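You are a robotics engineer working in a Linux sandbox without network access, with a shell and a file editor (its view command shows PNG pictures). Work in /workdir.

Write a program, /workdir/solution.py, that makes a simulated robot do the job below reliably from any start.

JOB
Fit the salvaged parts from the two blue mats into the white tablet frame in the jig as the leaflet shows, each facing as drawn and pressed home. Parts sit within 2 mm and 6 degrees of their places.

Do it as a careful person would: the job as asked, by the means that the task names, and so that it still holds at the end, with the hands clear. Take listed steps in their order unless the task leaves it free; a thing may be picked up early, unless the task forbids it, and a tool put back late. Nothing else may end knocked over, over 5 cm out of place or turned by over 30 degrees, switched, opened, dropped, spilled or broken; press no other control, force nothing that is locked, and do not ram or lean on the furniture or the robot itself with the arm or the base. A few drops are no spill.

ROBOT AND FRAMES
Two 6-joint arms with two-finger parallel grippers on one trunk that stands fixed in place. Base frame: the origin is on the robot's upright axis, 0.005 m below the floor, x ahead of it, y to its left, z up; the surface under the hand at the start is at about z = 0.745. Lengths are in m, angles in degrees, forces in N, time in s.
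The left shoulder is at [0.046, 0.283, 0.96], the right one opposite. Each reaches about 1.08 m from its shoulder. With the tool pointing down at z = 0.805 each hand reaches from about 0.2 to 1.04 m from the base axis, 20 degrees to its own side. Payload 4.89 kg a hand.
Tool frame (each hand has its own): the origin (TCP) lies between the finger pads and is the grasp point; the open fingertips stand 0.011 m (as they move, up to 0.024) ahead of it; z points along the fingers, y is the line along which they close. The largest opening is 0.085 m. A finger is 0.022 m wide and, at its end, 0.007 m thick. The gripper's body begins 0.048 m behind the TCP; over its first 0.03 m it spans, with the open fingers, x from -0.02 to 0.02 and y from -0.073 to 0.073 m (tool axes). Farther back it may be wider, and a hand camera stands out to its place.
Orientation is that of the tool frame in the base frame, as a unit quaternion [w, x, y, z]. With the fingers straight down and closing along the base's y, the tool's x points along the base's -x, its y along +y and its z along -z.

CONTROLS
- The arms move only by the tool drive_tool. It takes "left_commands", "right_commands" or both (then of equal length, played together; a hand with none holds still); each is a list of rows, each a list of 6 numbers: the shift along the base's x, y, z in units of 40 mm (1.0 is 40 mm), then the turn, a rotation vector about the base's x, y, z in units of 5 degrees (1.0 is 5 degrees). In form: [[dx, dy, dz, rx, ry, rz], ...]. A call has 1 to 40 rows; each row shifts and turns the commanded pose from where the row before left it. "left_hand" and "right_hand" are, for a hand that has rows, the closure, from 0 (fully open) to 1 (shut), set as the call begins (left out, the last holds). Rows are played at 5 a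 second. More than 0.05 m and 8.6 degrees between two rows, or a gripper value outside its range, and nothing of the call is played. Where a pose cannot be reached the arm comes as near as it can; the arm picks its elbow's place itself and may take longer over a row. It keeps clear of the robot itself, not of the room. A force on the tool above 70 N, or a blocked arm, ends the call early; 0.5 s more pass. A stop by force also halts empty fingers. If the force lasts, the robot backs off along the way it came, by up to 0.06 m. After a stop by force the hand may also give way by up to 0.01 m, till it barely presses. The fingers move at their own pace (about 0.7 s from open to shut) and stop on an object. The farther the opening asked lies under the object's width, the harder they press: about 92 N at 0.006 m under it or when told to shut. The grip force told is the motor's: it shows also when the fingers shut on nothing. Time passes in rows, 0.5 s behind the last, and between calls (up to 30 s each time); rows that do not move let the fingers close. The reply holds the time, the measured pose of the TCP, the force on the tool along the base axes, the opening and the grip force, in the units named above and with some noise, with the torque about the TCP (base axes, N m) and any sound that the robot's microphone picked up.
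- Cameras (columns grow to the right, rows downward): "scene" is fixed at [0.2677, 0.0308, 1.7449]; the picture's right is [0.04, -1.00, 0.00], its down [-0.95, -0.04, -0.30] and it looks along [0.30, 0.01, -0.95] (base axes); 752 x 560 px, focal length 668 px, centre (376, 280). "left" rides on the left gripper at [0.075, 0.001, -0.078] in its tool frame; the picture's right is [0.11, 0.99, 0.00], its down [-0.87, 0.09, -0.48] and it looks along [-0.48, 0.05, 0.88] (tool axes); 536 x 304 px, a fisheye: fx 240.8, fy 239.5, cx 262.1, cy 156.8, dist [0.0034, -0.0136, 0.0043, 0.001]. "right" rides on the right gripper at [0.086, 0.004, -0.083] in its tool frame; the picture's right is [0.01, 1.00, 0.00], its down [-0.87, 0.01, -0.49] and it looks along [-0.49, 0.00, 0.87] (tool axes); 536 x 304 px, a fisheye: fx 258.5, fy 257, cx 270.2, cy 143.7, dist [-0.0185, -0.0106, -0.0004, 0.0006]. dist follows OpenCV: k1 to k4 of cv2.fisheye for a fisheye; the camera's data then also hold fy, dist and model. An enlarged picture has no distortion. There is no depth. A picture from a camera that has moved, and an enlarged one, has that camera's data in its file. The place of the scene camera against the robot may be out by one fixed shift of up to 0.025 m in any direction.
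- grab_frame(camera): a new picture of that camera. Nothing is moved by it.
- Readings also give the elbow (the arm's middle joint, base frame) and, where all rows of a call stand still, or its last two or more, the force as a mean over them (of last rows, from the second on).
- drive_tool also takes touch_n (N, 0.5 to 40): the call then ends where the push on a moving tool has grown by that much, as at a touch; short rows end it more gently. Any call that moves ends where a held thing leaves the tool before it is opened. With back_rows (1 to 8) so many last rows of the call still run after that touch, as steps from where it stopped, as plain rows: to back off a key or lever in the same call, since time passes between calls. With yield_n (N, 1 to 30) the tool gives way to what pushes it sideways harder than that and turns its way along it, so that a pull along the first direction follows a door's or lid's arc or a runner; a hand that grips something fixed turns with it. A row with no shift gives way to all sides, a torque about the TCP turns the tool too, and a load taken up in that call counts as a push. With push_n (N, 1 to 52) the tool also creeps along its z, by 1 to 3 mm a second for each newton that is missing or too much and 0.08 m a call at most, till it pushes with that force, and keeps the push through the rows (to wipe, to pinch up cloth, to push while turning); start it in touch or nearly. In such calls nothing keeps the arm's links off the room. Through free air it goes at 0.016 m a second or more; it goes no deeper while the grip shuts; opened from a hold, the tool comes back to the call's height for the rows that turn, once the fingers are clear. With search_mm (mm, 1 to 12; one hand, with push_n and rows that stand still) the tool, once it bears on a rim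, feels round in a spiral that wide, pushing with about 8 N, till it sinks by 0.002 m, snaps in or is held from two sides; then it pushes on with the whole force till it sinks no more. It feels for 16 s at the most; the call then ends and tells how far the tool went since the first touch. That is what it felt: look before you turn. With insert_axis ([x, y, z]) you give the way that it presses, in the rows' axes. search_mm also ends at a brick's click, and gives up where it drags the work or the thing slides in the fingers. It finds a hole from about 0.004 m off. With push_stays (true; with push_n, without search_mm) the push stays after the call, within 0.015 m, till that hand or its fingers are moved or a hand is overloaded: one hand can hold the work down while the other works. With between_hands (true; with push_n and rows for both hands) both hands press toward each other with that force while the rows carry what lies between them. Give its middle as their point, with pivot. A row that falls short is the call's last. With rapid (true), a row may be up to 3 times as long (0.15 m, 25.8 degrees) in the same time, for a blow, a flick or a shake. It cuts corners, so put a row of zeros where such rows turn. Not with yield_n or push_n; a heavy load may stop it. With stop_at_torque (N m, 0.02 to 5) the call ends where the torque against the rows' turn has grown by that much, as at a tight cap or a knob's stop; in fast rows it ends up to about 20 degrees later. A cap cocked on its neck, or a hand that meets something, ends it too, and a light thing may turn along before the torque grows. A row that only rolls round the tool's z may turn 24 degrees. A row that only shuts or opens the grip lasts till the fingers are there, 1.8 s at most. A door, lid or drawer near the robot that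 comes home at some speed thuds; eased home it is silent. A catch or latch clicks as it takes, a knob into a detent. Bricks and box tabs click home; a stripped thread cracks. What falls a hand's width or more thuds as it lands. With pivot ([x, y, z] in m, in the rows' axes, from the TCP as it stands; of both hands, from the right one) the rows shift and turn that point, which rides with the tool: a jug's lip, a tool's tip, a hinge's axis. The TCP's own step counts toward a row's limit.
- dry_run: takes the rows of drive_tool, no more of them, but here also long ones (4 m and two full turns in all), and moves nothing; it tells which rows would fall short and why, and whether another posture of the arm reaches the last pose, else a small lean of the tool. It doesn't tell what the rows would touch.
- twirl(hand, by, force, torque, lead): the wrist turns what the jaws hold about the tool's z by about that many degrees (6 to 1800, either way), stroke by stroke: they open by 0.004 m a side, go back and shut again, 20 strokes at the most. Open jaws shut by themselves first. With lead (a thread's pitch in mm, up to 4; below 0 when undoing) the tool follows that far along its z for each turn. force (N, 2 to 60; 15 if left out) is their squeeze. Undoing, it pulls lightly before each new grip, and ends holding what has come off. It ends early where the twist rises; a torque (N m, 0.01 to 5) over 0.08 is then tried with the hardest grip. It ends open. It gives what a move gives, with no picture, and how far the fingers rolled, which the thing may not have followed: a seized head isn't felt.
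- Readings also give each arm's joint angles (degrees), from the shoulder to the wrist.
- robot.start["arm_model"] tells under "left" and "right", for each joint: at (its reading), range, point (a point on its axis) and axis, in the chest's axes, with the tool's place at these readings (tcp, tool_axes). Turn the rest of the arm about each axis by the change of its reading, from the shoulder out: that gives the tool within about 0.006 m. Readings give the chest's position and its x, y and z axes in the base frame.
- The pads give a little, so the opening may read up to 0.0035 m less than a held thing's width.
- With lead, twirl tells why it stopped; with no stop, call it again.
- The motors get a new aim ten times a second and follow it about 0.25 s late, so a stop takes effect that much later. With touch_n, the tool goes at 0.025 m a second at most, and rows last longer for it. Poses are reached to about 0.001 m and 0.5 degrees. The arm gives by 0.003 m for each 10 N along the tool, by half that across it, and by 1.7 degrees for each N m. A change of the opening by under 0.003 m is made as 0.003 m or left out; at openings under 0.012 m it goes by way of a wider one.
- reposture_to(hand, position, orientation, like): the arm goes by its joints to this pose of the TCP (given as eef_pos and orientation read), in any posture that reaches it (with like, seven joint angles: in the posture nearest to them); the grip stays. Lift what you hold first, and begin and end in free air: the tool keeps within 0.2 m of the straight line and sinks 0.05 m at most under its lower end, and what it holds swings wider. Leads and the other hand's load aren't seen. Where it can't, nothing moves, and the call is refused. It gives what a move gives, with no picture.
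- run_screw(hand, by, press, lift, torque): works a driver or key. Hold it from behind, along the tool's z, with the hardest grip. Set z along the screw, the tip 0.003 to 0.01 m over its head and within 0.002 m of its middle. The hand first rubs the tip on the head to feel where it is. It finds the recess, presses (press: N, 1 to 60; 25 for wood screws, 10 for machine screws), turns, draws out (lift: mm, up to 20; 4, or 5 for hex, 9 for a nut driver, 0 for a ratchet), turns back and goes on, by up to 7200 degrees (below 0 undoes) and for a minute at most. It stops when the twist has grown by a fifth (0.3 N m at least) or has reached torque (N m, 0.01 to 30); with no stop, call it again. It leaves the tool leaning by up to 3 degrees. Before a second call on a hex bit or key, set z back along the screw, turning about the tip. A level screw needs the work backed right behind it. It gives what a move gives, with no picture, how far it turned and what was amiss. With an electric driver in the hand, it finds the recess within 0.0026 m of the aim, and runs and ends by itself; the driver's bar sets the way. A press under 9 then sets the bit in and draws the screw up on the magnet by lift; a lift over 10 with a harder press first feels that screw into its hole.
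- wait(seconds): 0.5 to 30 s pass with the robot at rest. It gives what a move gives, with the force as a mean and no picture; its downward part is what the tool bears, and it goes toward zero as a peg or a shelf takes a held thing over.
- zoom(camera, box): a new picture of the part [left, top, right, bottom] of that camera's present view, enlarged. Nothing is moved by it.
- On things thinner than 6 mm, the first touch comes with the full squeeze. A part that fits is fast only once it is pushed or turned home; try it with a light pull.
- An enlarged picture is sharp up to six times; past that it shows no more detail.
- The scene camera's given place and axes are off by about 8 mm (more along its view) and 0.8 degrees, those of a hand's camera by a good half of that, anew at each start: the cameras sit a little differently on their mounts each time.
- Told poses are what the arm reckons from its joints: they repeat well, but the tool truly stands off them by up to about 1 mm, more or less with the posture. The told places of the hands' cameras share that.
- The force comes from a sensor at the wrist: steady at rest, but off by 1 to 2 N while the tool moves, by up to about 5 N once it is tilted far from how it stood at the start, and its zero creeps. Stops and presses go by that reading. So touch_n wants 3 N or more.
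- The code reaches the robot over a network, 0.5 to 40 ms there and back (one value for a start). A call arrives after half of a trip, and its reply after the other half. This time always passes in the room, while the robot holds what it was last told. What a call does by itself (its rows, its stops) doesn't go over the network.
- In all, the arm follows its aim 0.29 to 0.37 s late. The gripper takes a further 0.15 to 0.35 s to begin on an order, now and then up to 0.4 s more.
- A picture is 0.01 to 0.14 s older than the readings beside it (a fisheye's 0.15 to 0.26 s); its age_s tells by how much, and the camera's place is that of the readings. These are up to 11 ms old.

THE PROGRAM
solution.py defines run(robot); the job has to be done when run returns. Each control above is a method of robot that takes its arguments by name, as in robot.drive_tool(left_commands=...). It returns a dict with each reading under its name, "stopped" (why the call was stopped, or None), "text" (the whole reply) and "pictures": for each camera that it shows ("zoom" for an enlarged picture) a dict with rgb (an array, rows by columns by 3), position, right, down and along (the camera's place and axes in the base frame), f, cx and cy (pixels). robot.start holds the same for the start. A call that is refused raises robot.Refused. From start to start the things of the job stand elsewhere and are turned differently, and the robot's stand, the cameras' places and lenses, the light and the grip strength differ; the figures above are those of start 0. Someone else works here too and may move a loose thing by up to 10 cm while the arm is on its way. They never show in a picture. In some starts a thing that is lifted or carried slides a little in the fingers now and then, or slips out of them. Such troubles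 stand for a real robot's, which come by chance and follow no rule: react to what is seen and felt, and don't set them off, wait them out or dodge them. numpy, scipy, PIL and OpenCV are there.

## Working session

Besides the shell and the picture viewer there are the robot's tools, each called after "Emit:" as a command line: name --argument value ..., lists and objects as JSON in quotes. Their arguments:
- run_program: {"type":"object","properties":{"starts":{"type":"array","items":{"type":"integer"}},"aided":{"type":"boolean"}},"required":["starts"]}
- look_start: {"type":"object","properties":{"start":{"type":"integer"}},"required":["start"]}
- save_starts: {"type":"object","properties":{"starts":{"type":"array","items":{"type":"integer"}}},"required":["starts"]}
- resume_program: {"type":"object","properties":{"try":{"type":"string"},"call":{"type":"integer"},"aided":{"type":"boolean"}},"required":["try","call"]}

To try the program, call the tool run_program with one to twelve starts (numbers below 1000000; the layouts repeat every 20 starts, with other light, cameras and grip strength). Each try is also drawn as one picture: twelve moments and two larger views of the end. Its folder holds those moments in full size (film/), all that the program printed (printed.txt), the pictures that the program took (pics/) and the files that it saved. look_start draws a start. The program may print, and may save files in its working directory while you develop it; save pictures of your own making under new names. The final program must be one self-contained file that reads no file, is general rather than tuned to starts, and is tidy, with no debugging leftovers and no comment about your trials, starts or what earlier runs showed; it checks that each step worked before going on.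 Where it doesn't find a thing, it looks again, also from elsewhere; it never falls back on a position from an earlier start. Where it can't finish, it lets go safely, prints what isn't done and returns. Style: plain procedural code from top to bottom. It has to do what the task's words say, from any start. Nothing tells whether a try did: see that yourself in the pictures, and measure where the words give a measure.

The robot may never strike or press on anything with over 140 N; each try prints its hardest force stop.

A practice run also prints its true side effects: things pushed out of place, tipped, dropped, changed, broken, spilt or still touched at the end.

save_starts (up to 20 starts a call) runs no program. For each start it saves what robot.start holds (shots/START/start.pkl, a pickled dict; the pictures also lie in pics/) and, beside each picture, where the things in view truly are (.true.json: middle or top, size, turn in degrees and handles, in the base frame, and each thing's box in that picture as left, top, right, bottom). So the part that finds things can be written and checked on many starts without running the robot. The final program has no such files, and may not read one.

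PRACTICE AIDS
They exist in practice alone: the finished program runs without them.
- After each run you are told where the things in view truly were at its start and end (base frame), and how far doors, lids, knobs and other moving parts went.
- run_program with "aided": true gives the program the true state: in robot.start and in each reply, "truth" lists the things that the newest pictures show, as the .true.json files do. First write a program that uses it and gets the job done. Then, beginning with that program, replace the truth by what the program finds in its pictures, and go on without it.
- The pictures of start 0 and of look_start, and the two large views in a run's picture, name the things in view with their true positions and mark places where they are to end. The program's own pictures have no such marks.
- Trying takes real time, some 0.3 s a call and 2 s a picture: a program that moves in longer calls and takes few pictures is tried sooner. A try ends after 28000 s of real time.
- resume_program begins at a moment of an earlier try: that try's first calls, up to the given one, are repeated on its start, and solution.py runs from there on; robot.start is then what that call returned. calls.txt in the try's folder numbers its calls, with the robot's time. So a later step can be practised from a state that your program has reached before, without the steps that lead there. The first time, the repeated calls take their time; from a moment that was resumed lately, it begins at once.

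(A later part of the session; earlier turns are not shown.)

```bash
cd /workdir/dev && cat s5_task.py
```

```text
# ---------------------------------------------------------------- choosing a grip

def seat_of(job, part):
    return job.frame @ part.seat


def bay_of(job):
    """A free place on the frame's floor, turned so that the right hand can lean far across it."""
    place = carry(job.frame, (0, 15, 0))
    return pose_of(place, wrist_turn(job.hands[1], pose_of(place - (0, 250, 0)))[0])


def topples(part):
    return part.model.size.min() < part.model.height


def width_in(part, grip):
    return np.abs(grip[:2, 1]) @ part.model.size


def obstacles(job, part):
    """Points on the tops of the frame's rim, the jig, the seats' corners, the parts' stands and the other parts."""
    points = [carry(job.frame, border_of((0, 0, *(job.model.size + 2 * margin), 0, height), 3)[0])
              for margin, height in ((-2, 4.4), (JIG, -3))]
    for other in job.parts:
        top = other.faces[TOP]
        points += [around(top, raised(seat_of(job, other), 2), (*margins, 0)) for margins in ((1, 1), (1, -3), (-3, 1))]
        points.append(carry(other.home, top.spots * (0.85, 0.85, 0)))
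        if other is not part:
            points.append(carry(seat_of(job, other) if other.done else other.pose, top.spots * (1.08, 1.08, 1)))
    return np.vstack(points)


def held_off(points, tips, width):
    """How far short of this pose of their tips the points would stop the open fingers."""
    x, y, z = carry(inverse(tips), points).T
    return z[(np.abs(x) < 12.5) & (np.abs(np.abs(y) - width / 2 - 6) < 6.5)].max(initial=0)


def leaning(grip, lean):
    """The grip leant over, with the fingertips' lower corner where their middle was."""
    return grip @ pose_of(pitch=lean) @ pose_of((11 if lean < 0 else -11, 0, 0))


def spare_grips(part):
    """Grips for a part that lies close to other things, each with its cost."""
    grips = []
    for turn in range(0, 360, 90):
        half = width_in(part, pose_of(yaw=turn + 90)) / 2
        for along in np.linspace(-half - 4, half + 4, 11):
            grip = pose_of(yaw=turn) @ pose_of((along, 0, 0))
            grips.append((grip, 2 + abs(along) / 5))
            if 4 - half < along < half:
                grips.append((leaning(grip, 25), 4 + abs(along - 2) / 5))
    return [(grip, cost) for grip, cost in grips if width_in(part, grip) < WIDEST - 15]


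def reach_cost(hand, start, end):
    """Prefer a short reach and the camera on the near side; rule out what the wrist cannot turn to."""
    return (max(length(at[:2, 3] - hand.axis) for at in (start, end)) / 100
            + sum(1000 * (abs(wrist_turn(hand, at)[1]) > 168) + 2 * max(0, -at[0, 0]) for at in (start, end))
            + 1000 * (length(start[:2, 3] - hand.axis) > 880))


def choose_grip(job, part, first_try):
    """The hand, the fingertips' pose on the part, and whether that takes it to its seat or only to the bay."""
    points, options = obstacles(job, part), []
    grips = [(nudged(part.grip, (0, 0, 0, flip)), 0) for flip in (0, 180)] + ([] if first_try else spare_grips(part))
    targets = [(True, seat_of(job, part), 0)] if part.face == TOP else []
    if len(part.faces) > 1 and not first_try:
        targets.append((False, bay_of(job), 5))
    for same, (grip, cost) in itertools.product(range(0, 360, period_of(part)), grips):
        pose, width = nudged(part.pose, (0, 0, 0, same)), width_in(part, grip)
        start = pose @ grip
        high = held_off(points, start, width)
        risk = 6 * max(high + 3.5 - part.model.height, 0) + high
        risk += sum(abs(miss[:3, 1] @ start[:3, 1]) * 40 / (5 + length((miss - start)[:2, 3])) for miss in part.misses)
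        for hand, (to_seat, target, detour) in itertools.product(job.hands, targets):
            drop = max(held_off(points, target @ grip, width) - high, 0) if cost else 0
            by_leaflet = 2 * max(0, -(target @ grip)[0, 0]) * (part.seat[1, 3] > 40)
            total = cost + detour + 3 * drop + by_leaflet + reach_cost(hand, start, target @ grip)
            options.append((total + (0 if first_try else risk), hand, pose, grip, to_seat))
    total, hand, part.pose, grip, to_seat = min(options, key=lambda option: option[0])
    note("=====", part.name, hand.name, "face", part.face, "seat" if to_seat else "bay", total, grip)  #DEV
    return use_hand(job, hand), grip, to_seat


def period_of(part):
    """The turn after which the part looks the same as it lies."""
    return part.period if part.face == TOP else 180


# ---------------------------------------------------------------- fitting the parts

# The leaflet's steps: the part, its seat in the frame's drawing, the turn after which it looks the same,
# the grip (place along its x, turn of the hand, depth under its top) and whether it snaps in.
STEPS = [
    ("charging board", (82, -57, 0.7), 360, (0, 90, 3.6), True),
    ("main board", (-13, -57, 0.55), 360, (-52, 0, 4.2), True),
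    ("square shield can", (-13, -57, 3.2), 90, (0, 0, 3.5), True),
    ("long shield can", (-51, -57, 3.2), 180, (0, 90, 3.5), True),
    ("flex link", (54, -57, 3.35), 180, (0, 90, 4.6), True),
    ("headphone jack", (-103, -61, 0), 360, (0, 0, 3.7), True),
    ("side key", (-120.55, 44.45, 0), 180, (0, 90, 3.7), True),
    ("camera module", (-99, 66, 0), 90, (0, 0, 4.2), True),
    ("aerial block", (-93, 30, 0), 180, (0, 0, 3.6), True),
    ("buzzer motor", (104, 38, 0), 90, (0, 0, 4.2), True),
    ("narrow board", (96, 68, 0.55), 360, (0, 90, 3.5), True),
    ("speaker", (-102, -16, 0), 180, (0, 0, 3.9), False),
    ("speaker", (104, -8, 0), 180, (0, 0, 3.9), False),
    ("battery", (-41, 20, 0), 360, (0, 90, 3.7), False),
    ("battery", (41, 20, 0), 360, (0, 90, 3.7), False),
]
GIVE = np.array([0.37, 0.37, 0.43])  # how far the arm gives way, in mm for each newton


def see_frame(job, hand, part, pose):
    """Measure the frame anew, for it lies loose in the jig; the part at this pose hides some of it."""
    hidden = [(part.model, pose)] + [(other.model, seat_of(job, other)) for other in job.parts if other.done]
    view = without(look(hand, around(job.model, job.frame, 5), 600), hidden)
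    frame, share = fit_pose([view], job.model, job.frame, (3, 3, 1, 1, 0.4, 0.4), (4, 2, 1.2, 0.8))
    note("frame", share, inverse(job.frame) @ frame)  #DEV
    if share < 0.7:
        keep("frame", views=[view], frame=job.frame, scale=job.scale)  #DEV
        back = hand_pose(hand)
        point_camera(hand, job.frame[:3, 3], 280, angles_of(back)[0], 0, None)
        frame = sight_frame(without(look(hand), hidden[1:]), job.model, job.frame, 110, 20)
        note("frame again", frame)  #DEV
        move(hand, back)
    if frame is None:
        raise RuntimeError("the frame is not to be seen")
    job.frame = frame


def see_part(hand, part, guess, radius, turn):
    """A close view of the part, how well it shows and where; of its like-looking turns that nearest to the guess."""
    view = look(hand, around(part.model, guess, radius + 6), 600)
    quality, pose = recognise(view, part.model, guess, radius, turn, (0, -4, 4))
    note("  see", quality, inverse(guess) @ pose)  #DEV
    keep("see " + part.name, views=[view], pose=pose, guess=guess, scale=_D.scale, face=part.face)  #DEV
    turned = angles_of(inverse(guess) @ pose)[0]
    return view, quality, nudged(pose, (0, 0, 0, wrapped(turned, period_of(part)) - turned))


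def touch_top(hand, part, turn):
    """Set the shut fingertips on the middle of the part; returns how much higher it is than it looked."""
    move(hand, level(nudged(part.pose, (0, 0, 0, turn)), part.model.height + tip_reach(0) + 8), 0)
    drive(hand, [STILL], 0)
    lower(hand, 14)
    return fingertips(hand)[2] - part.pose[2, 3] - part.model.height


def measure_part(hand, part, turn, least):
    """Find just where the part lies, from above and from the side; it has to show at least so well."""
    guess = level(part.pose)
    point_camera(hand, guess[:3, 3], 175, angles_of(guess)[0] + turn, 20)
    above, quality, part.pose = see_part(hand, part, guess, *((4, 10) if least == FAINT else (14, 180)))
    if quality < least or length(turn_between(guess, part.pose)) > 20:
        raise RuntimeError("the %s is not where it was" % part.name)
    move(hand, level(nudged(part.pose, (0, 0, 0, turn)), 36 + part.model.height))
    aside, quality, pose = see_part(hand, part, level(part.pose), 7, 4)
    if quality > LIKELY and part.face != SIDE:
        part.pose = triangulate([above, aside], [part.pose, pose], part.model)
    part.pose = level(part.pose)
    note("seen", part.pose, "moved", inverse(guess) @ part.pose)  #DEV


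def pick_up(job, hand, part, grip, first_try):
    """Measure the part, grip it by its edges and lift it; returns its pose in the hand."""
    (turn, lean, _), width = angles_of(grip), width_in(part, grip)
    measure_part(hand, part, turn, LIKELY if first_try else FAINT)
    near = carry(inverse(part.pose), obstacles(job, part))
    crowded = near[length(near[:, :2], axis=1) < 16, 2].max(initial=0) > part.model.height - 1
    higher = 0
    if not crowded and not topples(part):
        higher = touch_top(hand, part, turn)
        note("touched", higher)  #DEV
        rise(hand, 10)
    to_ground = abs(lean) > 1 or part.face == SIDE or crowded and not topples(part)
    depth = -7 if to_ground else higher + part.model.height - part.depth
    goal = raised(part.pose @ nudged(grip, (0, 0, tip_reach(width))), depth)
    move(hand, raised(goal, 18 - depth), width + 7)
    drive(hand, [STILL], width + 7)
    free = read(hand, "force")[2]
    lower(hand, hand_pose(hand)[2, 3] - goal[2, 3])
    held = inverse(grip)
    held[:3, 3] = carry(inverse(hand_pose(hand)), raised(part.pose, higher / 2)[:3, 3]) * (1, 0, 1)
    drive(hand, [STILL], width - (3 if width > 12 else 1.7))
    note("grip", opening_of(hand) - width, read(hand, "grasp_force"), "depth", part.pose[2, 3] + higher + part.model.height - fingertips(hand)[2], read(hand, "force"), held)  #DEV
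    caught = holds(hand) and abs(opening_of(hand) - width) < 2.3
    if caught:
        drive(hand, [row((0, 0, 2))] * 4 + [STILL] * 2)
    if not caught or not holds(hand) or read(hand, "force")[2] < free - 3:
        part.misses.append(part.pose @ grip)
        raise RuntimeError("the fingers did not get the %s" % part.name)
    rise(hand, max(job.frame[2, 3] + 16 - part.pose[2, 3], 8))
    return held


def hold_at(hand, part, held, pose, stride=10):
    """Carry the part to this pose."""
    mishap(hand, part, held, pose, stride)  #DEV
    move(hand, pose @ inverse(held), stride=stride)
    if not holds(hand):
        raise RuntimeError("the %s slipped out on the way" % part.name)


def release(hand):
    drive(hand, [STILL], opening_of(hand) + 4)
    rise(hand, 28)


def put_in_bay(hand, part, held, pose):
    hold_at(hand, part, held, raised(pose, 26), 20)
    hold_at(hand, part, held, raised(pose, 16))
    lower(hand, 22)
    release(hand)
    part.pose = pose_of(pose[:3, 3])


def tip_over(job, part):
    """Give a part that lies in the bay a quarter turn about its length; tells whether it lay there."""
    bay = bay_of(job)
    turned = angles_of(inverse(bay) @ part.pose)[0]
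    if length((part.pose - bay)[:2, 3]) > 28 or abs(wrapped(turned, 180)) > 50:
        return False
    part.pose = nudged(part.pose, (0, 0, 0, wrapped(turned, 180) - turned))
    half = part.model.size[1] / 2
    place, lean, roll = (0.7 - half, 0, 65) if part.face == SIDE else (half + 1.6 * (part.model.height - 3.4), -32, 102)
    note("=====", part.name, "tip face", part.face)  #DEV
    hand = use_hand(job, job.hands[1])
    held = pick_up(job, hand, part, leaning(pose_of((0, place, 0), -90), lean), False)
    part.doubted = False
    put_in_bay(hand, part, held, bay @ pose_of(roll=roll) @ pose_of((0, half, 0)))
    return True


def see_held(hand, part, held):
    """How the part sits in the fingers now."""
    guess = hand_pose(hand) @ held
    view = look(hand, around(part.model, guess, 12), 600)
    freedom = (*np.abs(held[:2, :2].T) @ (2, 0.5), 0.1, 0.5, 0.3, 0.3)
    pose, share = fit_pose([view], part.model, guess, freedom)
    note("hover", share, inverse(guess) @ pose, "grip", read(hand, "grasp_force"))  #DEV
    keep("hover " + part.name, views=[view], pose=pose, guess=guess, scale=_D.scale, tool=hand_pose(hand))  #DEV
    if share < 0.5:
        quality, slid = recognise(view, part.model, guess, 8, 3)
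        note("slid", quality, inverse(guess) @ slid)  #DEV
        pose = slid if quality > GOOD else guess
    return inverse(hand_pose(hand)) @ pose


def rub(hand, direction, force):
    """Shift what the hand bears on to and fro, so that it finds its way in."""
    step = direction * (1, 1, 0)
    drive(hand, [STILL] * 2 + [row(step)] * 3 + [row(-step)] * 6 + [row(step)] * 3, push_n=force)


def press(hand, limit):
    """Push harder and harder till the part snaps in, steering against any sideways force; then ease off."""
    steered = np.zeros(3)
    for force in (*range(8, limit, 6), limit, limit):
        if hand.snapped:
            break
        aside = np.rint(read(hand, "force") * GIVE * (1, 1, 0))
        drive(hand, [row(aside)] + [STILL] * 3, push_n=force)
        steered += aside
    note("pressed", read(hand, "force"), hand.snapped, steered)  #DEV
    drive(hand, [row((read(hand, "force") * GIVE * (0, 0, 1) - steered) / 5)] * 5)


def put_on_seat(job, hand, part, held):
    """Carry the part over its seat, line it up by sight, lower it and let go."""
    for height, stride in ((24, 24), (9, 10)):
        hold_at(hand, part, held, raised(seat_of(job, part), height), stride)
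        see_frame(job, hand, part, hand_pose(hand) @ held)
    if not topples(part):
        held = see_held(hand, part, held)
    part.pose = seat = seat_of(job, part)
    seat = mischief(part, seat)  #DEV
    hold_at(hand, part, held, raised(seat, 8))
    lower(hand, 11)
    note("landed", inverse(part.pose) @ hand_pose(hand) @ held, "tips", fingertips(hand)[2] - seat[2, 3], read(hand, "force"), hand.snapped)  #DEV
    if topples(part) and not hand.snapped:
        rub(hand, seat[:3, 1], 4)
        press(hand, 20)
    release(hand)


def on_its_seat(job, hand, part):
    """Look from above whether the part lies between its seat's corners."""
    point_camera(hand, seat_of(job, part)[:3, 3], 175, 0, 20)
    see_frame(job, hand, part, seat_of(job, part))
    seat = raised(seat_of(job, part), 1)
    view, quality, pose = see_part(hand, part, seat, 10, 180)
    ray = (pose - view.camera)[:3, 3]
    part.pose = pose_of(ray * (seat - pose)[2, 3] / ray[2]) @ pose
    offset = inverse(seat) @ part.pose
    note("released", offset)  #DEV
    return quality > LIKELY and np.abs(offset[:2, 3]).max() < 1.2 and abs(angles_of(offset)[0]) < 5


def lies_flat(job, hand, part):
    """Look from two sides whether all of the part's corners are down."""
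    views, poses = [], []
    for yaw in (45, -45):
        point_camera(hand, seat_of(job, part)[:3, 3], 175, yaw, 0)
        see_frame(job, hand, part, seat_of(job, part))
        view, _, pose = see_part(hand, part, seat_of(job, part), 5, 8)
        back = inverse(seat_of(job, part))
        view.camera, view.blockers = back @ view.camera, [(back @ box, *ends) for box, *ends in view.blockers]
        views.append(view)
        poses.append(back @ pose)
    offset, share = fit_pose(views, part.model, triangulate(views, poses, part.model), (2, 2, 2, 3, 5, 5), (1, 0.6, 0.4))
    note("flat", offset, carry(offset, part.model.corners)[:, 2], share)  #DEV
    return share > LIKELY and length(offset[:2, 3]) < 1.5 and carry(offset, part.model.corners)[:, 2].max() < 0.9


def press_home(job, hand, part):
    """Press the part in with the shut fingertips; tells whether it snapped in or, if it has no catch, lies flat."""
    for again in (False, True):
        if not on_its_seat(job, hand, part) or hand.snapped:
            return hand.snapped
        yaw = angles_of(part.pose)[0]
        higher = touch_top(hand, part, wrapped(yaw + 90 * part.model.size.argmax(), 180) - yaw)
        note("top", higher + 1, hand.snapped)  #DEV
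        if again:
            rub(hand, part.pose[:3, 0], 5)
            rub(hand, part.pose[:3, 1], 5)
        press(hand, 52)
        rise(hand, 40)
        if hand.snapped or not part.snaps and lies_flat(job, hand, part):
            return True
    part.doubted = True
    return False


def fit_part(job, part):
    """Bring the part to its seat and press it home; when a step goes wrong, find it again and begin anew."""
    before = overview(job, part)
    for attempt in range(18):
        try:
            if attempt:
                find_again(job, part, before)
            if part.face != TOP and tip_over(job, part):
                continue
            hand, grip, to_seat = choose_grip(job, part, attempt == 0)
            hand.snapped = False
            held = pick_up(job, hand, part, grip, attempt == 0)
            if not to_seat:
                put_in_bay(hand, part, held, bay_of(job))
                continue
            put_on_seat(job, hand, part, held)
            part.done = press_home(job, hand, part)
            if part.done:
                return
        except job.troubles as trouble:
            print("Trying again: %s." % trouble)
            note("ERR", trouble)  #DEV
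            part.lost = True
            for hand in job.hands:
                let_go(hand)
    raise RuntimeError("the %s could not be fitted" % part.name)


def take_stock(job):
    """Measure the cameras and the frame, then find the mats and the parts on them."""
    left, right = job.hands
    frame, scale = spot_frame(use_hand(job, left))
    frame, scale = calibrate(left, frame, scale)
    job.mats = sorted(find_mats(left, frame), key=lambda mat: mat[:, 1].mean())
    job.frame, second_scale = calibrate(use_hand(job, right), frame, scale)
    scale = (scale + second_scale) / 2
    _D.scale = job.scale = scale  #DEV
    _D.job = job  #DEV
    job.model = build_model(DRAWINGS["frame"], scale)
    for name, seat, period, (along, turn, depth), snaps in STEPS:
        faces = [build_model(drawing, scale, face != TOP) for face, drawing in enumerate(faces_of(name))]
        job.parts.append(SimpleNamespace(
            name=name, faces=faces, seat=pose_of(np.multiply(seat, scale)), period=period, snaps=snaps,
            grip=pose_of((along * scale, 0, 0), turn), depth=depth,
            face=TOP, model=faces[TOP], pose=None, home=None, misses=[], lost=True, doubted=False, done=False))
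    spot_parts(job)


def run(robot):
    job = SimpleNamespace(hands=[new_hand(robot, "left"), new_hand(robot, "right")], parts=[],
                          troubles=(RuntimeError, robot.Refused))
    try:
        take_stock(job)
        for part in job.parts:
            fit_part(job, part)
        for part in job.parts:
            part.done = part.snaps or on_its_seat(job, nearer_hand(job, part.home[:3, 3]), part)
            if not part.done:
                fit_part(job, part)
        print("All %d parts are fitted." % len(job.parts))
    except (*job.troubles, LookupError) as trouble:
        left = [part.name for part in job.parts if not part.done] if job.parts else ["all parts"]
        print("Stopped: %s. Not fitted: %s." % (trouble, ", ".join(left) or "none"))
        note("STOP", traceback.format_exc())  #DEV
    for hand in job.hands:
        try:
            let_go(hand)
            park(hand)
        except job.troubles as trouble:
            print("The %s hand is not clear: %s." % (hand.name, trouble))
```

```bash
cd /workdir/dev && cat devtail.py x8.py sm.py off.py show.sh
```

```text
# ---- dev only
import pickle, time, traceback
np.set_printoptions(precision=2, suppress=True, linewidth=220)
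_D = SimpleNamespace(log=None, n=0, t=0.0, k=0)
def _f(a):
    if isinstance(a, np.ndarray) and a.shape == (4, 4):
        return "<%.2f %.2f %.2f | %.2f %.2f %.2f>" % (*a[:3, 3], *angles_of(a))
    if isinstance(a, (float, np.floating)):
        return "%.3f" % a
    if isinstance(a, (list, tuple)):
        return "[" + " ".join(_f(x) for x in a) + "]"
    return str(a)
def note(*a):
    s = "%d %.0f " % (_D.n, _D.t) + " ".join(_f(x) for x in a)
    if _D.log is None: print(s)
    else: _D.log.write(s + "\n"); _D.log.flush()
def keep(tag, **k):
    if _D.log is None: return
    def slim(v):
        if isinstance(v, SimpleNamespace) and hasattr(v, "image"):
            return SimpleNamespace(lens={**v.lens, "rgb": cv2.imencode(".png", v.lens["rgb"])[1]}, camera=v.camera, blockers=v.blockers,
                                   gain=v.image.mean(axis=(0, 1)) / v.lens["rgb"].mean(axis=(0, 1)))
        if isinstance(v, list): return [slim(x) for x in v]
        return v
    pickle.dump({a: slim(v) for a, v in k.items()}, open("k%04d_%s.pkl" % (_D.n, tag.replace(" ", "_")), "wb"))
class _R:
    def __init__(s, r): s.r = r; s.start = r.start; s.Refused = r.Refused
    def __getattr__(s, name):
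        def call(**k):
            _D.n += 1
            r = getattr(s.r, name)(**k)
            _D.t = r.get("time", _D.t)
            if name in ("zoom", "grab_frame"): _D.truth = r.get("truth") or []
            if name in ("drive_tool", "wait"):
                o = {a: v for a, v in k.items() if "commands" not in a}
                for h in ("left", "right"):
                    if h + "_commands" in k:
                        extra = [l for l in r["text"].split("\n") if l and not l.startswith(("left_", "right_", "time", "chest", "left joints", "right joints"))]
                        note("   .", h[0], len(k[h + "_commands"]), {a: round(v, 2) if isinstance(v, float) else v for a, v in o.items()} or "", np.array(r[h + "_eef_pos"]) * 1000, np.array(r[h + "_force"]),
                             "w %.1f g %.0f" % (r[h + "_gripper_width"] * 1000, r[h + "_grasp_force"]), " / ".join(extra)[:400])
            return r
        return call
_run = run
def run(robot):
    _D.log = open("log.txt", "w"); t = time.time()
    try: _run(_R(robot))
    except Exception: note(traceback.format_exc()); print(traceback.format_exc()[-600:])
    note("real", time.time() - t, "cpu", time.process_time())

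if "mischief" not in globals():
    def mischief(part, seat): return seat
if "mishap" not in globals():
    def mishap(*a): pass

_rng = None
DROPS = 1.0
def mishap(hand, part, held, pose, stride):
    global _rng
    if _rng is None: _rng = np.random.default_rng(int(abs(_D.job.frame[0, 3]) * 10) + SEED)
    if stride != 24 or getattr(part, "dropped", False): return
    part.dropped = True
    if _rng.random() > DROPS: return
    a, b = hand_pose(hand), pose @ inverse(held)
    f = _rng.uniform(0.05, 1.0)
    d = (b - a)[:3, 3]; u = d / length(d)
    mid = pose_of(a[:3, 3] + u * max(f * length(d) - 55, 0), angles_of(a)[0] + f * wrapped(sum(wrist_turn(hand, b)) - sum(wrist_turn(hand, a)), 720))
    move(hand, mid, stride=24)
    drive(hand, [row(u * 20)] * 4, opening_of(hand) + 5)
    note("DROP", f)
    raise RuntimeError("dev drop")
SEED = 0
_fit = fit_part
def fit_part(job, part):
    try: _fit(job, part)
    except (RuntimeError, LookupError) as e:
        note("ERR GAVEUP", traceback.format_exc()); part.snaps = True
def tell(part, tag):
    key = {"charging board": "teal", "narrow board": "narrow", "square shield can": "square", "long shield can": "long"}.get(part.name, part.name.split()[0])
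    ts = [t for t in getattr(_D, "truth", []) if key in t["name"] and "centre" in t]
    if not ts: return note(tag, "none")
    t = min(ts, key=lambda t: length(np.array(t["centre"]) * 1000 - part.pose[:3, 3]))
    c = np.array(t["centre"]) * 1000
    note(tag, "tilt", t["tilt"], "face", part.face, "at", np.rint(carry(inverse(_D.job.frame), c)), "err", carry(part.pose, (0, 0, part.model.height / 2)) - c)
_find = find_again
def find_again(job, part, before):
    _find(job, part, before); tell(part, "TRUE")
import sys,re,glob
V_=('-v' in sys.argv)
for d in [a for a in sys.argv[1:] if a!='-v']:
    print(d); line=''; last=None
    for l in open(d+'/log.txt'):
        w=l.split()
        if len(w)<3 or not w[0].isdigit(): continue
        k=w[2]
        P=lambda i=0:[float(x) for x in re.findall(r'<([^>]*)>',l)[i].replace('|','').split()]
        V=lambda i=0:[float(x) for x in re.findall(r'\[([^\]]*)\]',l)[i].split()]
        if k=='.':
            if 'heard' in l: line+='*'+re.search(r'heard: *(\w+)',l).group(1)+' '
            if 'stopped' in l and 'as much as' not in l and 'left the tool' not in l: line+='STOP@'+w[0]+' '
            continue
        if k=='=====':
            if 'tip' in w: s='TIP'+w[-1]
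            else:
                p=P(); i=w.index('face'); s='%s%s>%s'%(w[i-1][0],w[i+1],w[i+2])+('(%.0f,%.0f,%.0f,%.0f c%.0f)'%(p[0],p[1],p[3],p[4],float(w[i+3])) if w[3]==last and not fresh else '')
            if w[3]==last and not fresh: line+='\n    %s %s '%(w[0],s)
            else: print(line); line=w[0].rjust(4)+' '+w[3][:6].ljust(6)+' '+s[0]+' '
            last=w[3]; fresh=False
        elif k=='spot' and float(l.split('<')[0].split()[-1])<0.6: line+='spot:%s %s '%(w[3],l.split('<')[0].split()[-1])
        elif k=='see' and float(w[3])<0.62: line+='q%.2f '%float(w[3])
        elif k=='frame' and w[3]=='again': line+='FA '
        elif k=='frame' and (float(w[3])<0.8 or max(map(abs,P()[:3]))>2): line+='F%.2f(%.1f,%.1f,%.1f) '%(float(w[3]),*P()[:3])
        elif k=='search': line+='S%s '%l.split('<')[0].split()[-1][:4]
        elif k=='examine': line+='e%s:%.0f '%(w[3],100*float(w[4]))
        elif k=='change': line+='c%.0f '%(100*float(w[3]))
        elif k=='TRUE': line+='{none} ' if w[3]=='none' else '{%s° %.0f,%.0f,%.0f e%.0f} '%(w[4],*V(),(V(1)[0]**2+V(1)[1]**2)**.5)
        elif k=='touched' and (V_ or abs(float(w[3]))>1.5): line+='t%.1f '%float(w[3])
        elif k=='grip': line+='g%.0f/%.1f '%(float(w[4]),float(w[6]))+('w%.1f '%float(w[3]) if abs(float(w[3]))>1 else '')
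        elif k in('hover','slid'):
            p=P()
            if V_ or float(w[3])<.6 or max(abs(p[0]),abs(p[1]))>1: line+='%s%.1f(%.1f,%.1f) '%(k[0],float(w[3]),p[0],p[1])
        elif k=='landed': line+='L%.1f '%P()[2]
        elif k=='released':
            p=P()
            if V_ or max(abs(p[0]),abs(p[1]),abs(p[3])/4)>.8: line+='R[%.1f %.1f %.0f] '%(p[0],p[1],p[3])
        elif k=='top' and V_: line+='T%.1f '%float(w[3])
        elif k=='pressed': line+='P%.0f '%V()[2]
        elif k=='flat': line+='flat%.1f '%(max(V())); fresh=max(V())<.9
        elif k in('NO','ERR','Traceback','real','STOP'):
            s=' '.join(w[(k=='ERR')+2:])
            for a,b in(('dev drop','DROP'),('did not get','MISS'),('not where','GONE'),('left the tool','SLIP'),('slipped','SLIP')):
                if a in s: s=b
            line+=s[:100]+' '
    print(line)
import os,glob,pickle,time,sys
exec(open('/workdir/dev/s1_models.py').read()+open('/workdir/dev/s2_vision.py').read()+open('/workdir/dev/s3_robot.py').read()+''.join(open(f).read() for f in sorted(glob.glob('/workdir/dev/s[4-9]_*.py')))+'\ndef run(r):pass\n'+open('/workdir/dev/devtail.py').read())
from viz import mont
from tr import truth
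NM=['battery','battery','speaker','speaker','main board','charging board','long shield can','square shield can','flex link','headphone jack','aerial block','camera module','buzzer motor','narrow board','side key']
def fat(v):
    if isinstance(v,SimpleNamespace) and hasattr(v,'gain') and hasattr(v,'lens'):
        v.lens['rgb']=cv2.imdecode(v.lens['rgb'],1);v.image=cv2.GaussianBlur((v.lens['rgb']*v.gain).astype(np.float32),(0,0),0.6)
    if isinstance(v,list): return [fat(x) for x in v]
    return v
def load(f): return SimpleNamespace(**{k:fat(v) for k,v in pickle.load(open(sorted(glob.glob(f))[-1],'rb')).items()})
def ortho(view,pose,hx,hy,res,h=0):
    X,Y=np.meshgrid(np.arange(-hx,hx,res)+res/2,np.arange(hy,-hy,-res)-res/2)
    return colours_at(view,carry(pose,np.dstack([X,Y,X*0+h])))
def overlay(view,things,centre=None,half=30,size=300):
    im=np.clip(view.image,0,255).astype(np.uint8)
    c=things[0][1][:3,3] if centre is None else centre
    p=to_pixels(view.lens,view.camera,c);r=half/pixel_size(view,c);k=size/2/r
    A=np.array([[k,0,size/2-k*p[0]],[0,k,size/2-k*p[1]]])
    im=cv2.warpAffine(im,A,(size,size),flags=cv2.INTER_CUBIC)
    for (m,pose),col in zip(things,[(255,0,0),(0,255,0),(255,255,0),(255,0,255)]*9):
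        for q in to_pixels(view.lens,view.camera,carry(pose,m.points[clean_edges(view,m,pose)[0]][::2]))@A[:,:2].T+A[:,2]:
            if 0<=q[0]<size-1 and 0<=q[1]<size-1: im[int(round(q[1])),int(round(q[0]))]=col
    return im
#!/bin/bash
awk -v a=$2 -v b=$3 '$1>=a && $1<=b' /workdir/runs/$1/log.txt | sed -e 's/(.* hand): the force on the tool changed by as much as was asked.*/TOUCH/' -e 's/  */ /g' -e "s/'//g" | cut -c1-${4:-200}
```

```bash
cd /workdir && ls runs | tail -30; du -sh runs; df -h . | tail -1; ls runs/022_start100 | head -30; ls runs/022_start100 | wc -l
```

```text
010_start7
011_start0
011_start3
012_start21
012_start25
012_start28
012_start32
013_start11
013_start22
013_start34
013_start9
014_start9
015_start9
016_start9
017_start40
017_start42
017_start43
017_start46
017_start47
018_start47
019_start40
020_start46
021_start14
021_start3
021_start9
022_start100
022_start102
022_start105
022_start108
022_start111
6.0G	runs
/dev/vda        252G  7.6G   74G  10% /
calls.txt
film
film.png
k0048_survey.pkl
k0054_see_charging_board.pkl
k0056_see_charging_board.pkl
k0073_change_charging_board.pkl
k0075_examine_charging_board.pkl
k0077_examine_charging_board.pkl
k0079_examine_charging_board.pkl
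k0081_examine_charging_board.pkl
k0083_examine_charging_board.pkl
k0085_examine_charging_board.pkl
k0087_see_charging_board.pkl
k0089_see_charging_board.pkl
k0102_change_charging_board.pkl
k0104_examine_charging_board.pkl
k0106_examine_charging_board.pkl
k0108_see_charging_board.pkl
k0110_see_charging_board.pkl
k0123_change_charging_board.pkl
k0125_examine_charging_board.pkl
k0127_examine_charging_board.pkl
k0129_see_charging_board.pkl
k0131_see_charging_board.pkl
k0146_hover_charging_board.pkl
k0153_see_charging_board.pkl
k0173_see_main_board.pkl
k0175_see_main_board.pkl
k0192_change_main_board.pkl
362
```

```bash
cd /workdir/dev && python3 sm.py ../runs/021_start14 ../runs/021_start3 ../runs/021_start9 | cut -c1-260; grep -l "left the tool" ../runs/0{0,1}*/log.txt ../runs/02[01]*/log.txt; grep -c "left the tool" ../runs/022*/log.txt
```

```text
../runs/021_start14
../runs/011_start0/log.txt
../runs/012_start21/log.txt
../runs/012_start28/log.txt
../runs/012_start32/log.txt
../runs/017_start40/log.txt
../runs/017_start46/log.txt
../runs/017_start47/log.txt
../runs/019_start40/log.txt
../runs/021_start14/log.txt
../runs/021_start3/log.txt
../runs/021_start9/log.txt
../runs/022_start100/log.txt:1
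../runs/022_start102/log.txt:0
../runs/022_start105/log.txt:4
../runs/022_start108/log.txt:7
../runs/022_start111/log.txt:10Traceback (most recent call last):
  File "/workdir/dev/sm.py", line 18, in <module>
    p=P(); i=w.index('face'); s='%s%s>%s'%(w[i-1][0],w[i+1],w[i+2])+('(%.0f,%.0f,%.0f,%.0f c%.0f)'%(p[0],p[1],p[3],p[4],float(w[i+3])) if w[3]==last and not fresh else '')
  File "/workdir/dev/sm.py", line 9, in <lambda>
    P=lambda i=0:[float(x) for x in re.findall(r'<([^>]*)>',l)[i].replace('|','').split()]
                                    ~~~~~~~~~~~~~~~~~~~~~~~~~~^^^
IndexError: list index out of range
```

```bash
cd /workdir/dev && python3 sm.py ../runs/022_start102 | sed -e 's/e[012]:-\?[0-9]* //g' -e 's/c[0-9]* //g' | cut -c1-200
```

```text
../runs/022_start102

  51 chargi l g16/9.2 DROP {0° -46,-54,1 e1} 
    82 r0>seat(10,-0,180,25 c15) g18/-1.4 L1.2 *snap P13 
 116 main   l g16/4.8 DROP {3° -84,4,5 e0} 
    145 l0>seat(-53,0,0,0 c12) g16/1.2 L1.2 *snap P14 
 182 square r g15/9.1 DROP {0° 298,-50,-13 e1} 
    203 r0>seat(-0,-7,90,25 c16) g17/-2.6 h0.6(-0.1,0.2) L1.0 *snap P12 
 235 long   r g18/9.3 DROP {8° 98,-27,3 e1} 
    258 r0>seat(-10,0,0,25 c16) g14/0.0 h0.5(-0.4,0.2) L3.1 *snap P26 
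 296 flex   r g16/3.8 DROP {0° 153,-81,-16 e0} 
    321 r0>bay(-0,-10,-90,0 c18) g16/3.3 {0° 1,15,1 e1} 
    341 r0>seat(0,0,90,0 c9) g18/3.0 h0.6(-0.1,-0.3) *snap L1.4 
 371 headph r g47/3.2 DROP {0° -8,-97,-15 e1} 
    404 l0>seat(-0,-8,90,25 c50) q0.38 g18/0.7 L1.2 q0.42 {0° -105,-62,4 e1} 
    431 l0>seat(-10,0,0,25 c10) g47/2.3 L1.3 q0.40 {0° -105,-63,4 e0} 
    461 l0>seat(-10,0,0,25 c10) g14/2.0 L0.8 q0.41 {0° -105,-62,4 e1} 
    491 l0>seat(0,0,0,0 c8) *snap g46/3.2 F0.14(-0.4,-0.0,0.2) FA the frame is not to be seen S0.35 {0° -106,-63,3 e0} 
    538 l0>seat(-8,0,0,25 c10) g47/1.1 F0.14(-0.3,1.1,-0.1) FA the frame is not to be seen {0° -105,-63,3 e1} 
    574 l0>seat(-10,0,0,25 c11) g47/1.1 F0.14(-1.6,0.8,-0.0) FA the frame is not to be seen {0° -105,-62,3 e0} 
    610 l0>seat(-10,0,0,25 c10) g25/1.2 F0.18(-2.8,1.0,-0.0) FA the frame is not to be seen {0° -104,-63,3 e1} 
    646 l0>seat(-10,0,0,25 c10) g22/1.1 F0.12(0.1,0.3,0.0) FA the frame is not to be seen {0° -105,-63,3 e1} 
    682 l0>seat(-10,0,0,25 c11) g46/1.1 F0.18(-1.7,1.1,0.0) FA the frame is not to be seen {0° -105,-62,3 e1} 
    718 l0>seat(-10,0,0,25 c10) g47/1.1 F0.13(-2.9,0.2,-0.0) FA the frame is not to be seen {0° -105,-63,3 e0} 
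    754 l0>seat(-10,0,0,25 c11) g22/0.9 F0.12(-0.4,2.3,0.5) FA the frame is not to be seen {0° -105,-63,3 e1} 
    790 l0>seat(-8,0,0,25 c10) g23/1.0 F0.09(-0.4,2.0,0.1) FA the frame is not to be seen {0° -105,-62,3 e1} 
    826 l0>seat(-8,0,0,25 c10) g47/0.9 F0.11(-0.1,1.4,-0.2) FA the frame is not to be seen {0° -106,-63,3 e0} 
    862 l0>seat(-10,0,0,25 c11) g23/1.3 F0.12(-2.9,0.6,-0.1) FA the frame is not to be seen S0.37 {0° -105,-63,3 e0} 
    909 l0>seat(-10,0,0,25 c10) g47/0.8 F0.19(-2.1,0.9,0.1) FA the frame is not to be seen S0.34 {0° -104,-63,3 e0} 
    956 l0>seat(-10,0,0,25 c10) g23/1.0 F0.13(-2.5,0.7,-0.1) FA the frame is not to be seen {0° -105,-63,3 e0} 
    992 l0>seat(-10,0,0,25 c11) g46/1.1 F0.16(-2.5,2.3,0.1) FA the frame is not to be seen GAVEUP Traceback (most recent call last): 
1018 side   l g30/3.7 DROP {0° -241,-15,-11 e2} 
    1039 l0>seat(-0,-1,90,25 c13) g29/-1.7 *snap L-1.6 
1064 camera r g35/4.4 DROP {0° 196,-121,-15 e1} 
    1089 r0>seat(0,0,0,0 c8) g33/4.2 L-2.4 *snap P21 
1126 aerial r g15/4.5 DROP {180° 288,-47,-12 e1} 
    1151 r2>bay(0,0,0,0 c12) g29/3.4 {180° 1,16,1 e1} 
    1175 TIP2 t1.6 g14/-2.0 {90° 5,15,6 e0} 
    1201 TIP1 g16/12.0 {0° 5,15,1 e1} 
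    1222 l0>seat(0,0,0,0 c7) g15/3.4 L-0.2 *snap P1 
1258 buzzer r g20/3.8 DROP {180° 261,-78,-11 e1} 
    1283 r2>bay(0,0,0,0 c12) g20/4.6 {180° -0,15,2 e1} 
    1307 TIP2 t1.8 g18/-0.8 {90° 5,14,6 e1} 
    1333 TIP1 g18/9.1 {0° 9,14,2 e1} 
    1354 r0>seat(0,0,0,0 c7) g20/4.6 L1.2 *snap P21 
1391 narrow r g12/9.4 DROP {90° 245,48,-9 e1} 
    1412 r1>bay(-7,0,0,0 c15) g74/11.6 {90° -1,15,5 e1} 
    1432 TIP1 q0.62 g20/8.6 {0° 4,15,1 e1} 
    1454 r0>seat(0,0,90,0 c12) g16/3.0 L2.0 *snap P2 
1491 speake l g18/3.3 DROP S0.17 S0.31 S0.96 {0° -189,-18,-15 e0} 
    1549 l0>seat(0,0,0,0 c6) g19/3.5 L0.7 P52 flat0.2 
1600 speake r g14/3.2 DROP {0° 170,8,-15 e1} 
    1625 r0>seat(0,0,0,0 c6) g18/4.1 L1.6 P53 flat-0.0 
1676 batter l g18/3.5 DROP {11° -153,90,-9 e0} 
    1703 l0>seat(0,33,90,0 c15) g2/-0.7 w-2.3 MISS {11° -153,90,-9 e0} 
    1722 l0>seat(0,33,90,0 c23) g2/-0.9 w-2.3 MISS {11° -153,90,-9 e0} 
    1741 l0>seat(0,43,-90,25 c27) g2/-7.8 w-2.3 MISS {11° -153,90,-9 e0} 
    1760 l0>seat(0,23,90,25 c28) g2/-5.4 w-2.3 MISS {11° -153,90,-9 e0} 
    1779 l0>seat(0,54,-90,25 c31) g2/-7.4 w-2.3 MISS {11° -153,90,-9 e0} 
    1798 l0>seat(0,54,-90,25 c38) q0.60 g2/-6.7 w-2.3 MISS {11° -154,90,-9 e1} 
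    1817 l0>seat(0,33,90,0 c39) g2/-1.6 w-2.3 MISS {11° -154,90,-9 e1} 
    1836 l0>seat(0,23,90,25 c41) g1/-6.0 w-2.3 MISS {11° -154,90,-9 e1} 
    1855 l0>seat(0,43,-90,25 c44) g2/-7.0 w-2.3 MISS {11° -154,90,-9 e1} 
    1874 l0>seat(0,23,90,25 c48) g1/-5.9 w-2.3 MISS {11° -154,90,-9 e1} 
    1893 l0>seat(0,54,-90,25 c50) g2/-7.0 w-2.3 MISS {11° -154,90,-9 e1} 
    1912 l0>seat(0,33,90,0 c54) g2/-1.5 w-2.3 MISS {11° -154,90,-9 e1} 
    1931 l0>seat(0,43,-90,25 c58) q0.61 g2/-9.3 w-2.3 MISS {11° -155,89,-9 e0} 
    1948 l0>seat(0,23,90,25 c57) g2/-5.5 w-2.3 MISS {11° -155,89,-9 e1} 
    1965 l0>seat(0,54,-90,25 c59) g0/-5.4 w-2.3 MISS {11° -155,89,-9 e0} 
    1984 l0>seat(0,23,90,25 c61) g2/-7.6 w-2.3 MISS {11° -155,89,-9 e1} 
    2003 l0>seat(0,33,90,0 c64) g2/-1.1 w-3.2 MISS GAVEUP Traceback (most recent call last): 
    2016 l0>seat(0,0,90,0 c7) g15/3.5 DROP {8° -331,154,-5 e1} 
    2041 l0>seat(0,0,90,0 c9) g0/3.9 w-3.2 MISS {8° -329,155,-5 e1} 
    2063 l0>seat(0,0,90,0 c14) g0/4.0 w-4.4 MISS {7° -326,156,-6 e1} 
    2084 l0>seat(-0,-43,90,25 c20) g22/6.3 h0.6(0.9,-1.4) L7.7 P52 flat0.4 real 4080.757 cpu 885.036 
```

```bash
cd /workdir/runs && for d in 011_start0 012_start21 012_start28 012_start32 017_start40 017_start46 017_start47 019_start40 021_start14 021_start3 021_start9; do echo "== $d"; grep -B2 "left the tool" $d/log.txt | sed -e 's/  */ /g' | cut -c1-170 | head -14; done
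```

```text
== 011_start0
149 225 seen 0.961 0.919 <638.90 -235.69 756.27 | 137.69 0.60 -0.21>
150 226 . r 4 [ 639. -236.1 780.2] [-0.2 -0.1 0.6] w 32.0 g 0 
151 228 . r 1 {'right_hand': 0.83} [ 639. -235.5 783.3] [-0.3 0.1 1.7] w 13.1 g 0 stopped in row 1 (right hand): the held thing left the tool; the commanded pose is now t
--
162 241 hover 0.998 <0.07 1.95 0.00 | 0.04 -0.03 -0.08> 0.884 <-0.47 -0.29 -0.16 | -0.14 -2.02 0.28> rel <-0.40 0.02 5.28 | 0.31 -0.16 0.09>
162 241 step [-0. 0. -0.] [-1. 0. -0.5]
163 242 . r 3 [625.8 58.7 791.9] [-0.5 0.2 0.8] w 13.6 g 0 stopped in row 3 (right hand): the held thing left the tool; the commanded pose is now the measured one
== 012_start21
237 382 . l 1 [517.3 453.9 790.5] [ 0.4 0.2 -0.6] w 10.0 g 0 
238 383 . l 4 [517.5 455. 781.4] [ 0.5 0.6 -0.2] w 10.0 g 0 
239 384 . l 1 {'left_hand': 0.98} [517.7 455. 781.2] [0.7 0.4 0.1] w 0.0 g 54 stopped in row 1 (left hand): the held thing left the tool; the commanded pose is now the me
--
362 557 . r 1 [817.8 -96.3 787.2] [-0.4 0.4 -0.6] w 30.8 g 0 
363 559 . r 4 [817.3 -97.6 777.7] [-0.3 1. 0.1] w 30.8 g 0 
364 560 . r 1 {'right_hand': 0.73} [817.6 -97.7 780. ] [-0.3 0.4 0.9] w 22.0 g 0 stopped in row 1 (right hand): the held thing left the tool; the commanded pose is now th
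== 012_start28
218 344 . r 1 [ 583.6 -333.2 779.6] [-0.2 -0.1 0.1] w 15.0 g 0 
219 345 . r 4 [ 583.4 -333.2 771.9] [-0.2 0.6 0.6] w 15.0 g 0 
220 347 . r 1 {'right_hand': 0.92} [ 584.2 -333.4 773.7] [-0.3 -0.1 1.5] w 6.1 g 0 stopped in row 1 (right hand): the held thing left the tool; the commanded pose is now 
== 012_start32
94 168 . l 1 [465. 215. 777.1] [-0.6 -0.6 0.1] w 34.8 g 0 
95 170 . l 4 [464.9 215. 767.9] [-0.1 -0.6 0.4] w 34.8 g 0 
96 172 . l 1 {'left_hand': 0.69} [466.2 215.5 769.5] [ 0.2 -0.2 1.3] w 26.5 g 0 stopped in row 1 (left hand): the held thing left the tool; the commanded pose is now the 
--
219 338 . r 1 [ 410.3 -316.7 780. ] [-0.4 -0.6 -0.4] w 16.0 g 0 
220 339 . r 4 [ 411.6 -316.8 770.9] [-0.9 -1.3 0.6] w 16.0 g 0 
221 341 . r 1 {'right_hand': 0.92} [ 412.1 -317. 772.9] [-0.3 -0.3 1.9] w 6.5 g 0 stopped in row 1 (right hand): the held thing left the tool; the commanded pose is now t
== 017_start40
266 421 . l 2 [547.1 236.2 788.3] [ 0.5 -0.1 0.3] w 4.0 g 53 
267 422 . l 1 [547. 236.4 808.2] [0.4 0. 0.3] w 4.0 g 53 
268 424 . l 10 [666. 161.5 808.2] [0.6 0.2 0.5] w 0.0 g 41 heard: thud / stopped in row 6 (left hand): the held thing left the tool; the commanded pose is now the measure
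268 424 ERR the left arm was stopped: stopped in row 6 (left hand): the held thing left the tool; the commanded pose is now the measured one
--
365 557 pressed [-0.3 1.2 53.4] False [-5. 3. 0.]
366 558 . l 5 [726.2 124.3 793.9] [-4.9 2.7 9.6] w 4.4 g 54 
367 560 . l 2 [726.6 123.5 830.3] [0.8 0.2 0.3] w 0.0 g 44 stopped in row 2 (left hand): the held thing left the tool; the commanded pose is now the measured one
== 017_start46
58 126 . r 2 [ 676. -214.2 775. ] [ 0.3 -0.4 0.2] w 39.6 g 24 
59 127 . r 1 [ 675.8 -214.1 794.3] [ 0.1 0. -0.5] w 39.6 g 23 
60 132 . r 25 [598. -55.3 794.1] [ 0.2 0. -0.1] w 36.0 g 0 stopped in row 24 (right hand): the held thing left the tool; the commanded pose is now the measured one
60 132 ERR the right arm was stopped: stopped in row 24 (right hand): the held thing left the tool; the commanded pose is now the measured one
== 017_start47
221 340 grip -2.746 3.5 depth 0.388 [-2.4 0. 7.3] <-0.65 -0.51 -22.66 | 0.31 -0.03 0.16>
221 340 ERR the fingers missed the square shield can
222 341 . l 3 [554.3 107.2 826.4] [-0.2 -0.2 -1. ] w 14.8 g 0 stopped in row 3 (left hand): the held thing left the tool; the commanded pose is now the measured one
--
235 357 . l 1 {'left_hand': 0.82} [554.3 108. 776.4] [ 0.3 -1.2 4.5] w 17.2 g 16 
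235 357 grip -1.146 15.9 depth 1.456 [ 0.3 -1.2 4.5] <0.04 -0.22 -22.96 | 0.01 0.09 -0.06>
236 358 . l 2 [553.8 108.3 780.2] [-0.7 -0.8 0.1] w 13.3 g 0 stopped in row 2 (left hand): the held thing left the tool; the commanded pose is now the measured one
--
249 373 . l 1 {'left_hand': 0.64} [554.7 109.3 781.9] [-0.1 0.1 -0.2] w 29.9 g 0 
250 375 . l 8 {'touch_n': 4} [554.8 109.1 773.4] [0.3 0.4 0.2] w 29.9 g 0 
251 377 . l 1 {'left_hand': 0.82} [556.1 109.7 777.5] [-0.3 0.6 -0.3] w 15.1 g 0 stopped in row 1 (left hand): the held thing left the tool; the commanded pose is now the
== 019_start40
3 422 . l 1 [547. 236.4 796.9] [0.7 0. 0.2] w 0.0 g 40 
4 423 . l 7 [548.2 236. 796.7] [1. 0.3 0.7] w 0.0 g 40 stopped in row 1 (left hand): the held thing left the tool; the commanded pose is now the measured one
== 021_start14
319 604 . r 3 [703.6 80.9 792.5] [-0.5 -0.7 -0.4] w 42.0 g 17 
320 606 . r 1 [703.3 80.6 812.6] [-1.2 -1.3 0.1] w 42.0 g 18 
321 608 . r 15 [710.4 58.5 804.9] [-0.6 -0.7 -0.1] w 39.6 g 0 stopped in row 9 (right hand): the held thing left the tool; the commanded pose is now the measured one
321 608 ERR the right arm was stopped: stopped in row 9 (right hand): the held thing left the tool; the commanded pose is now the measured one
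--
425 812 . l 3 [559.2 370.8 790.9] [-0.1 -0.5 0. ] w 21.9 g 17 
426 812 . l 1 [558.8 370.6 810.9] [-0.4 -0.6 0.5] w 21.9 g 18 
427 816 . l 19 [672.1 146.3 813.9] [ 0.1 -0.1 0.3] w 19.5 g 0 stopped in row 13 (left hand): the held thing left the tool; the commanded pose is now the measured one
427 816 ERR the left arm was stopped: stopped in row 13 (left hand): the held thing left the tool; the commanded pose is now the measured one
--
890 1666 grip lean 25: dz -0.1 rose 0.2 w 0.5 g 15 [-1.5 0.3 0.4]
891 1667 . r 3 [708.7 70.4 795. ] [-1.7 -0.5 -0.5] w 3.3 g 15 
892 1668 . r 1 [709.2 70.8 816. ] [-1.7 -0.4 -1.1] w 0.0 g 22 stopped in row 1 (right hand): the held thing left the tool; the commanded pose is now the measured one
--
== 021_start3
128 258 . l 3 [603.2 7.7 787.7] [ 1.9 -1.4 -0.8] w 39.6 g 17 
129 259 . l 1 [603.2 7.3 807.5] [ 1.8 -0.7 -0.6] w 39.6 g 17 
130 263 . l 23 [442.1 233.4 807.6] [-0.9 -0.6 1. ] w 36.3 g 0 stopped in row 16 (left hand): the held thing left the tool; the commanded pose is now the measured one
130 263 ERR the left arm was stopped: stopped in row 16 (left hand): the held thing left the tool; the commanded pose is now the measured one
--
357 682 . r 3 [603.2 8.5 787.2] [ 0.1 0.1 -1.3] w 39.6 g 17 
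358 683 . r 1 [603.2 8.6 807.4] [ 0.2 -0.2 -1.4] w 39.6 g 17 
359 685 . r 14 [583.8 -47.6 807.1] [ 0.3 -0.1 -0.9] w 35.6 g 0 stopped in row 4 (right hand): the held thing left the tool; the commanded pose is now the measured one
359 685 ERR the right arm was stopped: stopped in row 4 (right hand): the held thing left the tool; the commanded pose is now the measured one
--
823 1557 grip lean 0: dz 0.3 rose 0.0 w 0.1 g 17 [0.7 0.8 1. ]
824 1558 . l 3 [381.5 371.1 784.6] [0.1 0.6 0.5] w 39.6 g 17 
825 1559 . l 1 [381.3 371.1 804.3] [-0.2 0.7 0.2] w 35.6 g 0 stopped in row 1 (left hand): the held thing left the tool; the commanded pose is now the measured one
--
== 021_start9
88 182 . l 3 [581.2 35.9 791.7] [-0.2 1.5 1.8] w 39.6 g 20 
89 183 . l 1 [581.6 35.6 811.7] [-0.4 1.7 2.1] w 39.6 g 21 
90 187 . l 15 [578.7 81.3 806.7] [-0.1 -1.3 -0.5] w 36.8 g 0 stopped in row 13 (left hand): the held thing left the tool; the commanded pose is now the measured one
90 187 ERR the left arm was stopped: stopped in row 13 (left hand): the held thing left the tool; the commanded pose is now the measured one
--
117 237 . r 3 [579.4 67.7 793.8] [ 1. 2. -0.6] w 17.6 g 20 
118 238 . r 1 [579.3 67. 813.7] [ 0.3 2.1 -0.1] w 17.6 g 20 
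119 240 . r 15 [584. 42.3 808.7] [ 0. -3.3 -1.2] w 15.2 g 0 stopped in row 9 (right hand): the held thing left the tool; the commanded pose is now the measured one
119 240 ERR the right arm was stopped: stopped in row 9 (right hand): the held thing left the tool; the commanded pose is now the measured one
--
531 1010 . r 3 [579.2 65.3 793. ] [0.8 2.8 0.1] w 23.6 g 21 
532 1011 . r 1 [579.3 65.2 813.2] [0.7 2. 0.1] w 23.6 g 21 
533 1012 . r 15 [580.5 57. 809.8] [ 0.1 -0.2 -0.1] w 21.2 g 0 stopped in row 4 (right hand): the held thing left the tool; the commanded pose is now the measured one
533 1012 ERR the right arm was stopped: stopped in row 4 (right hand): the held thing left the tool; the commanded pose is now the measured one
```

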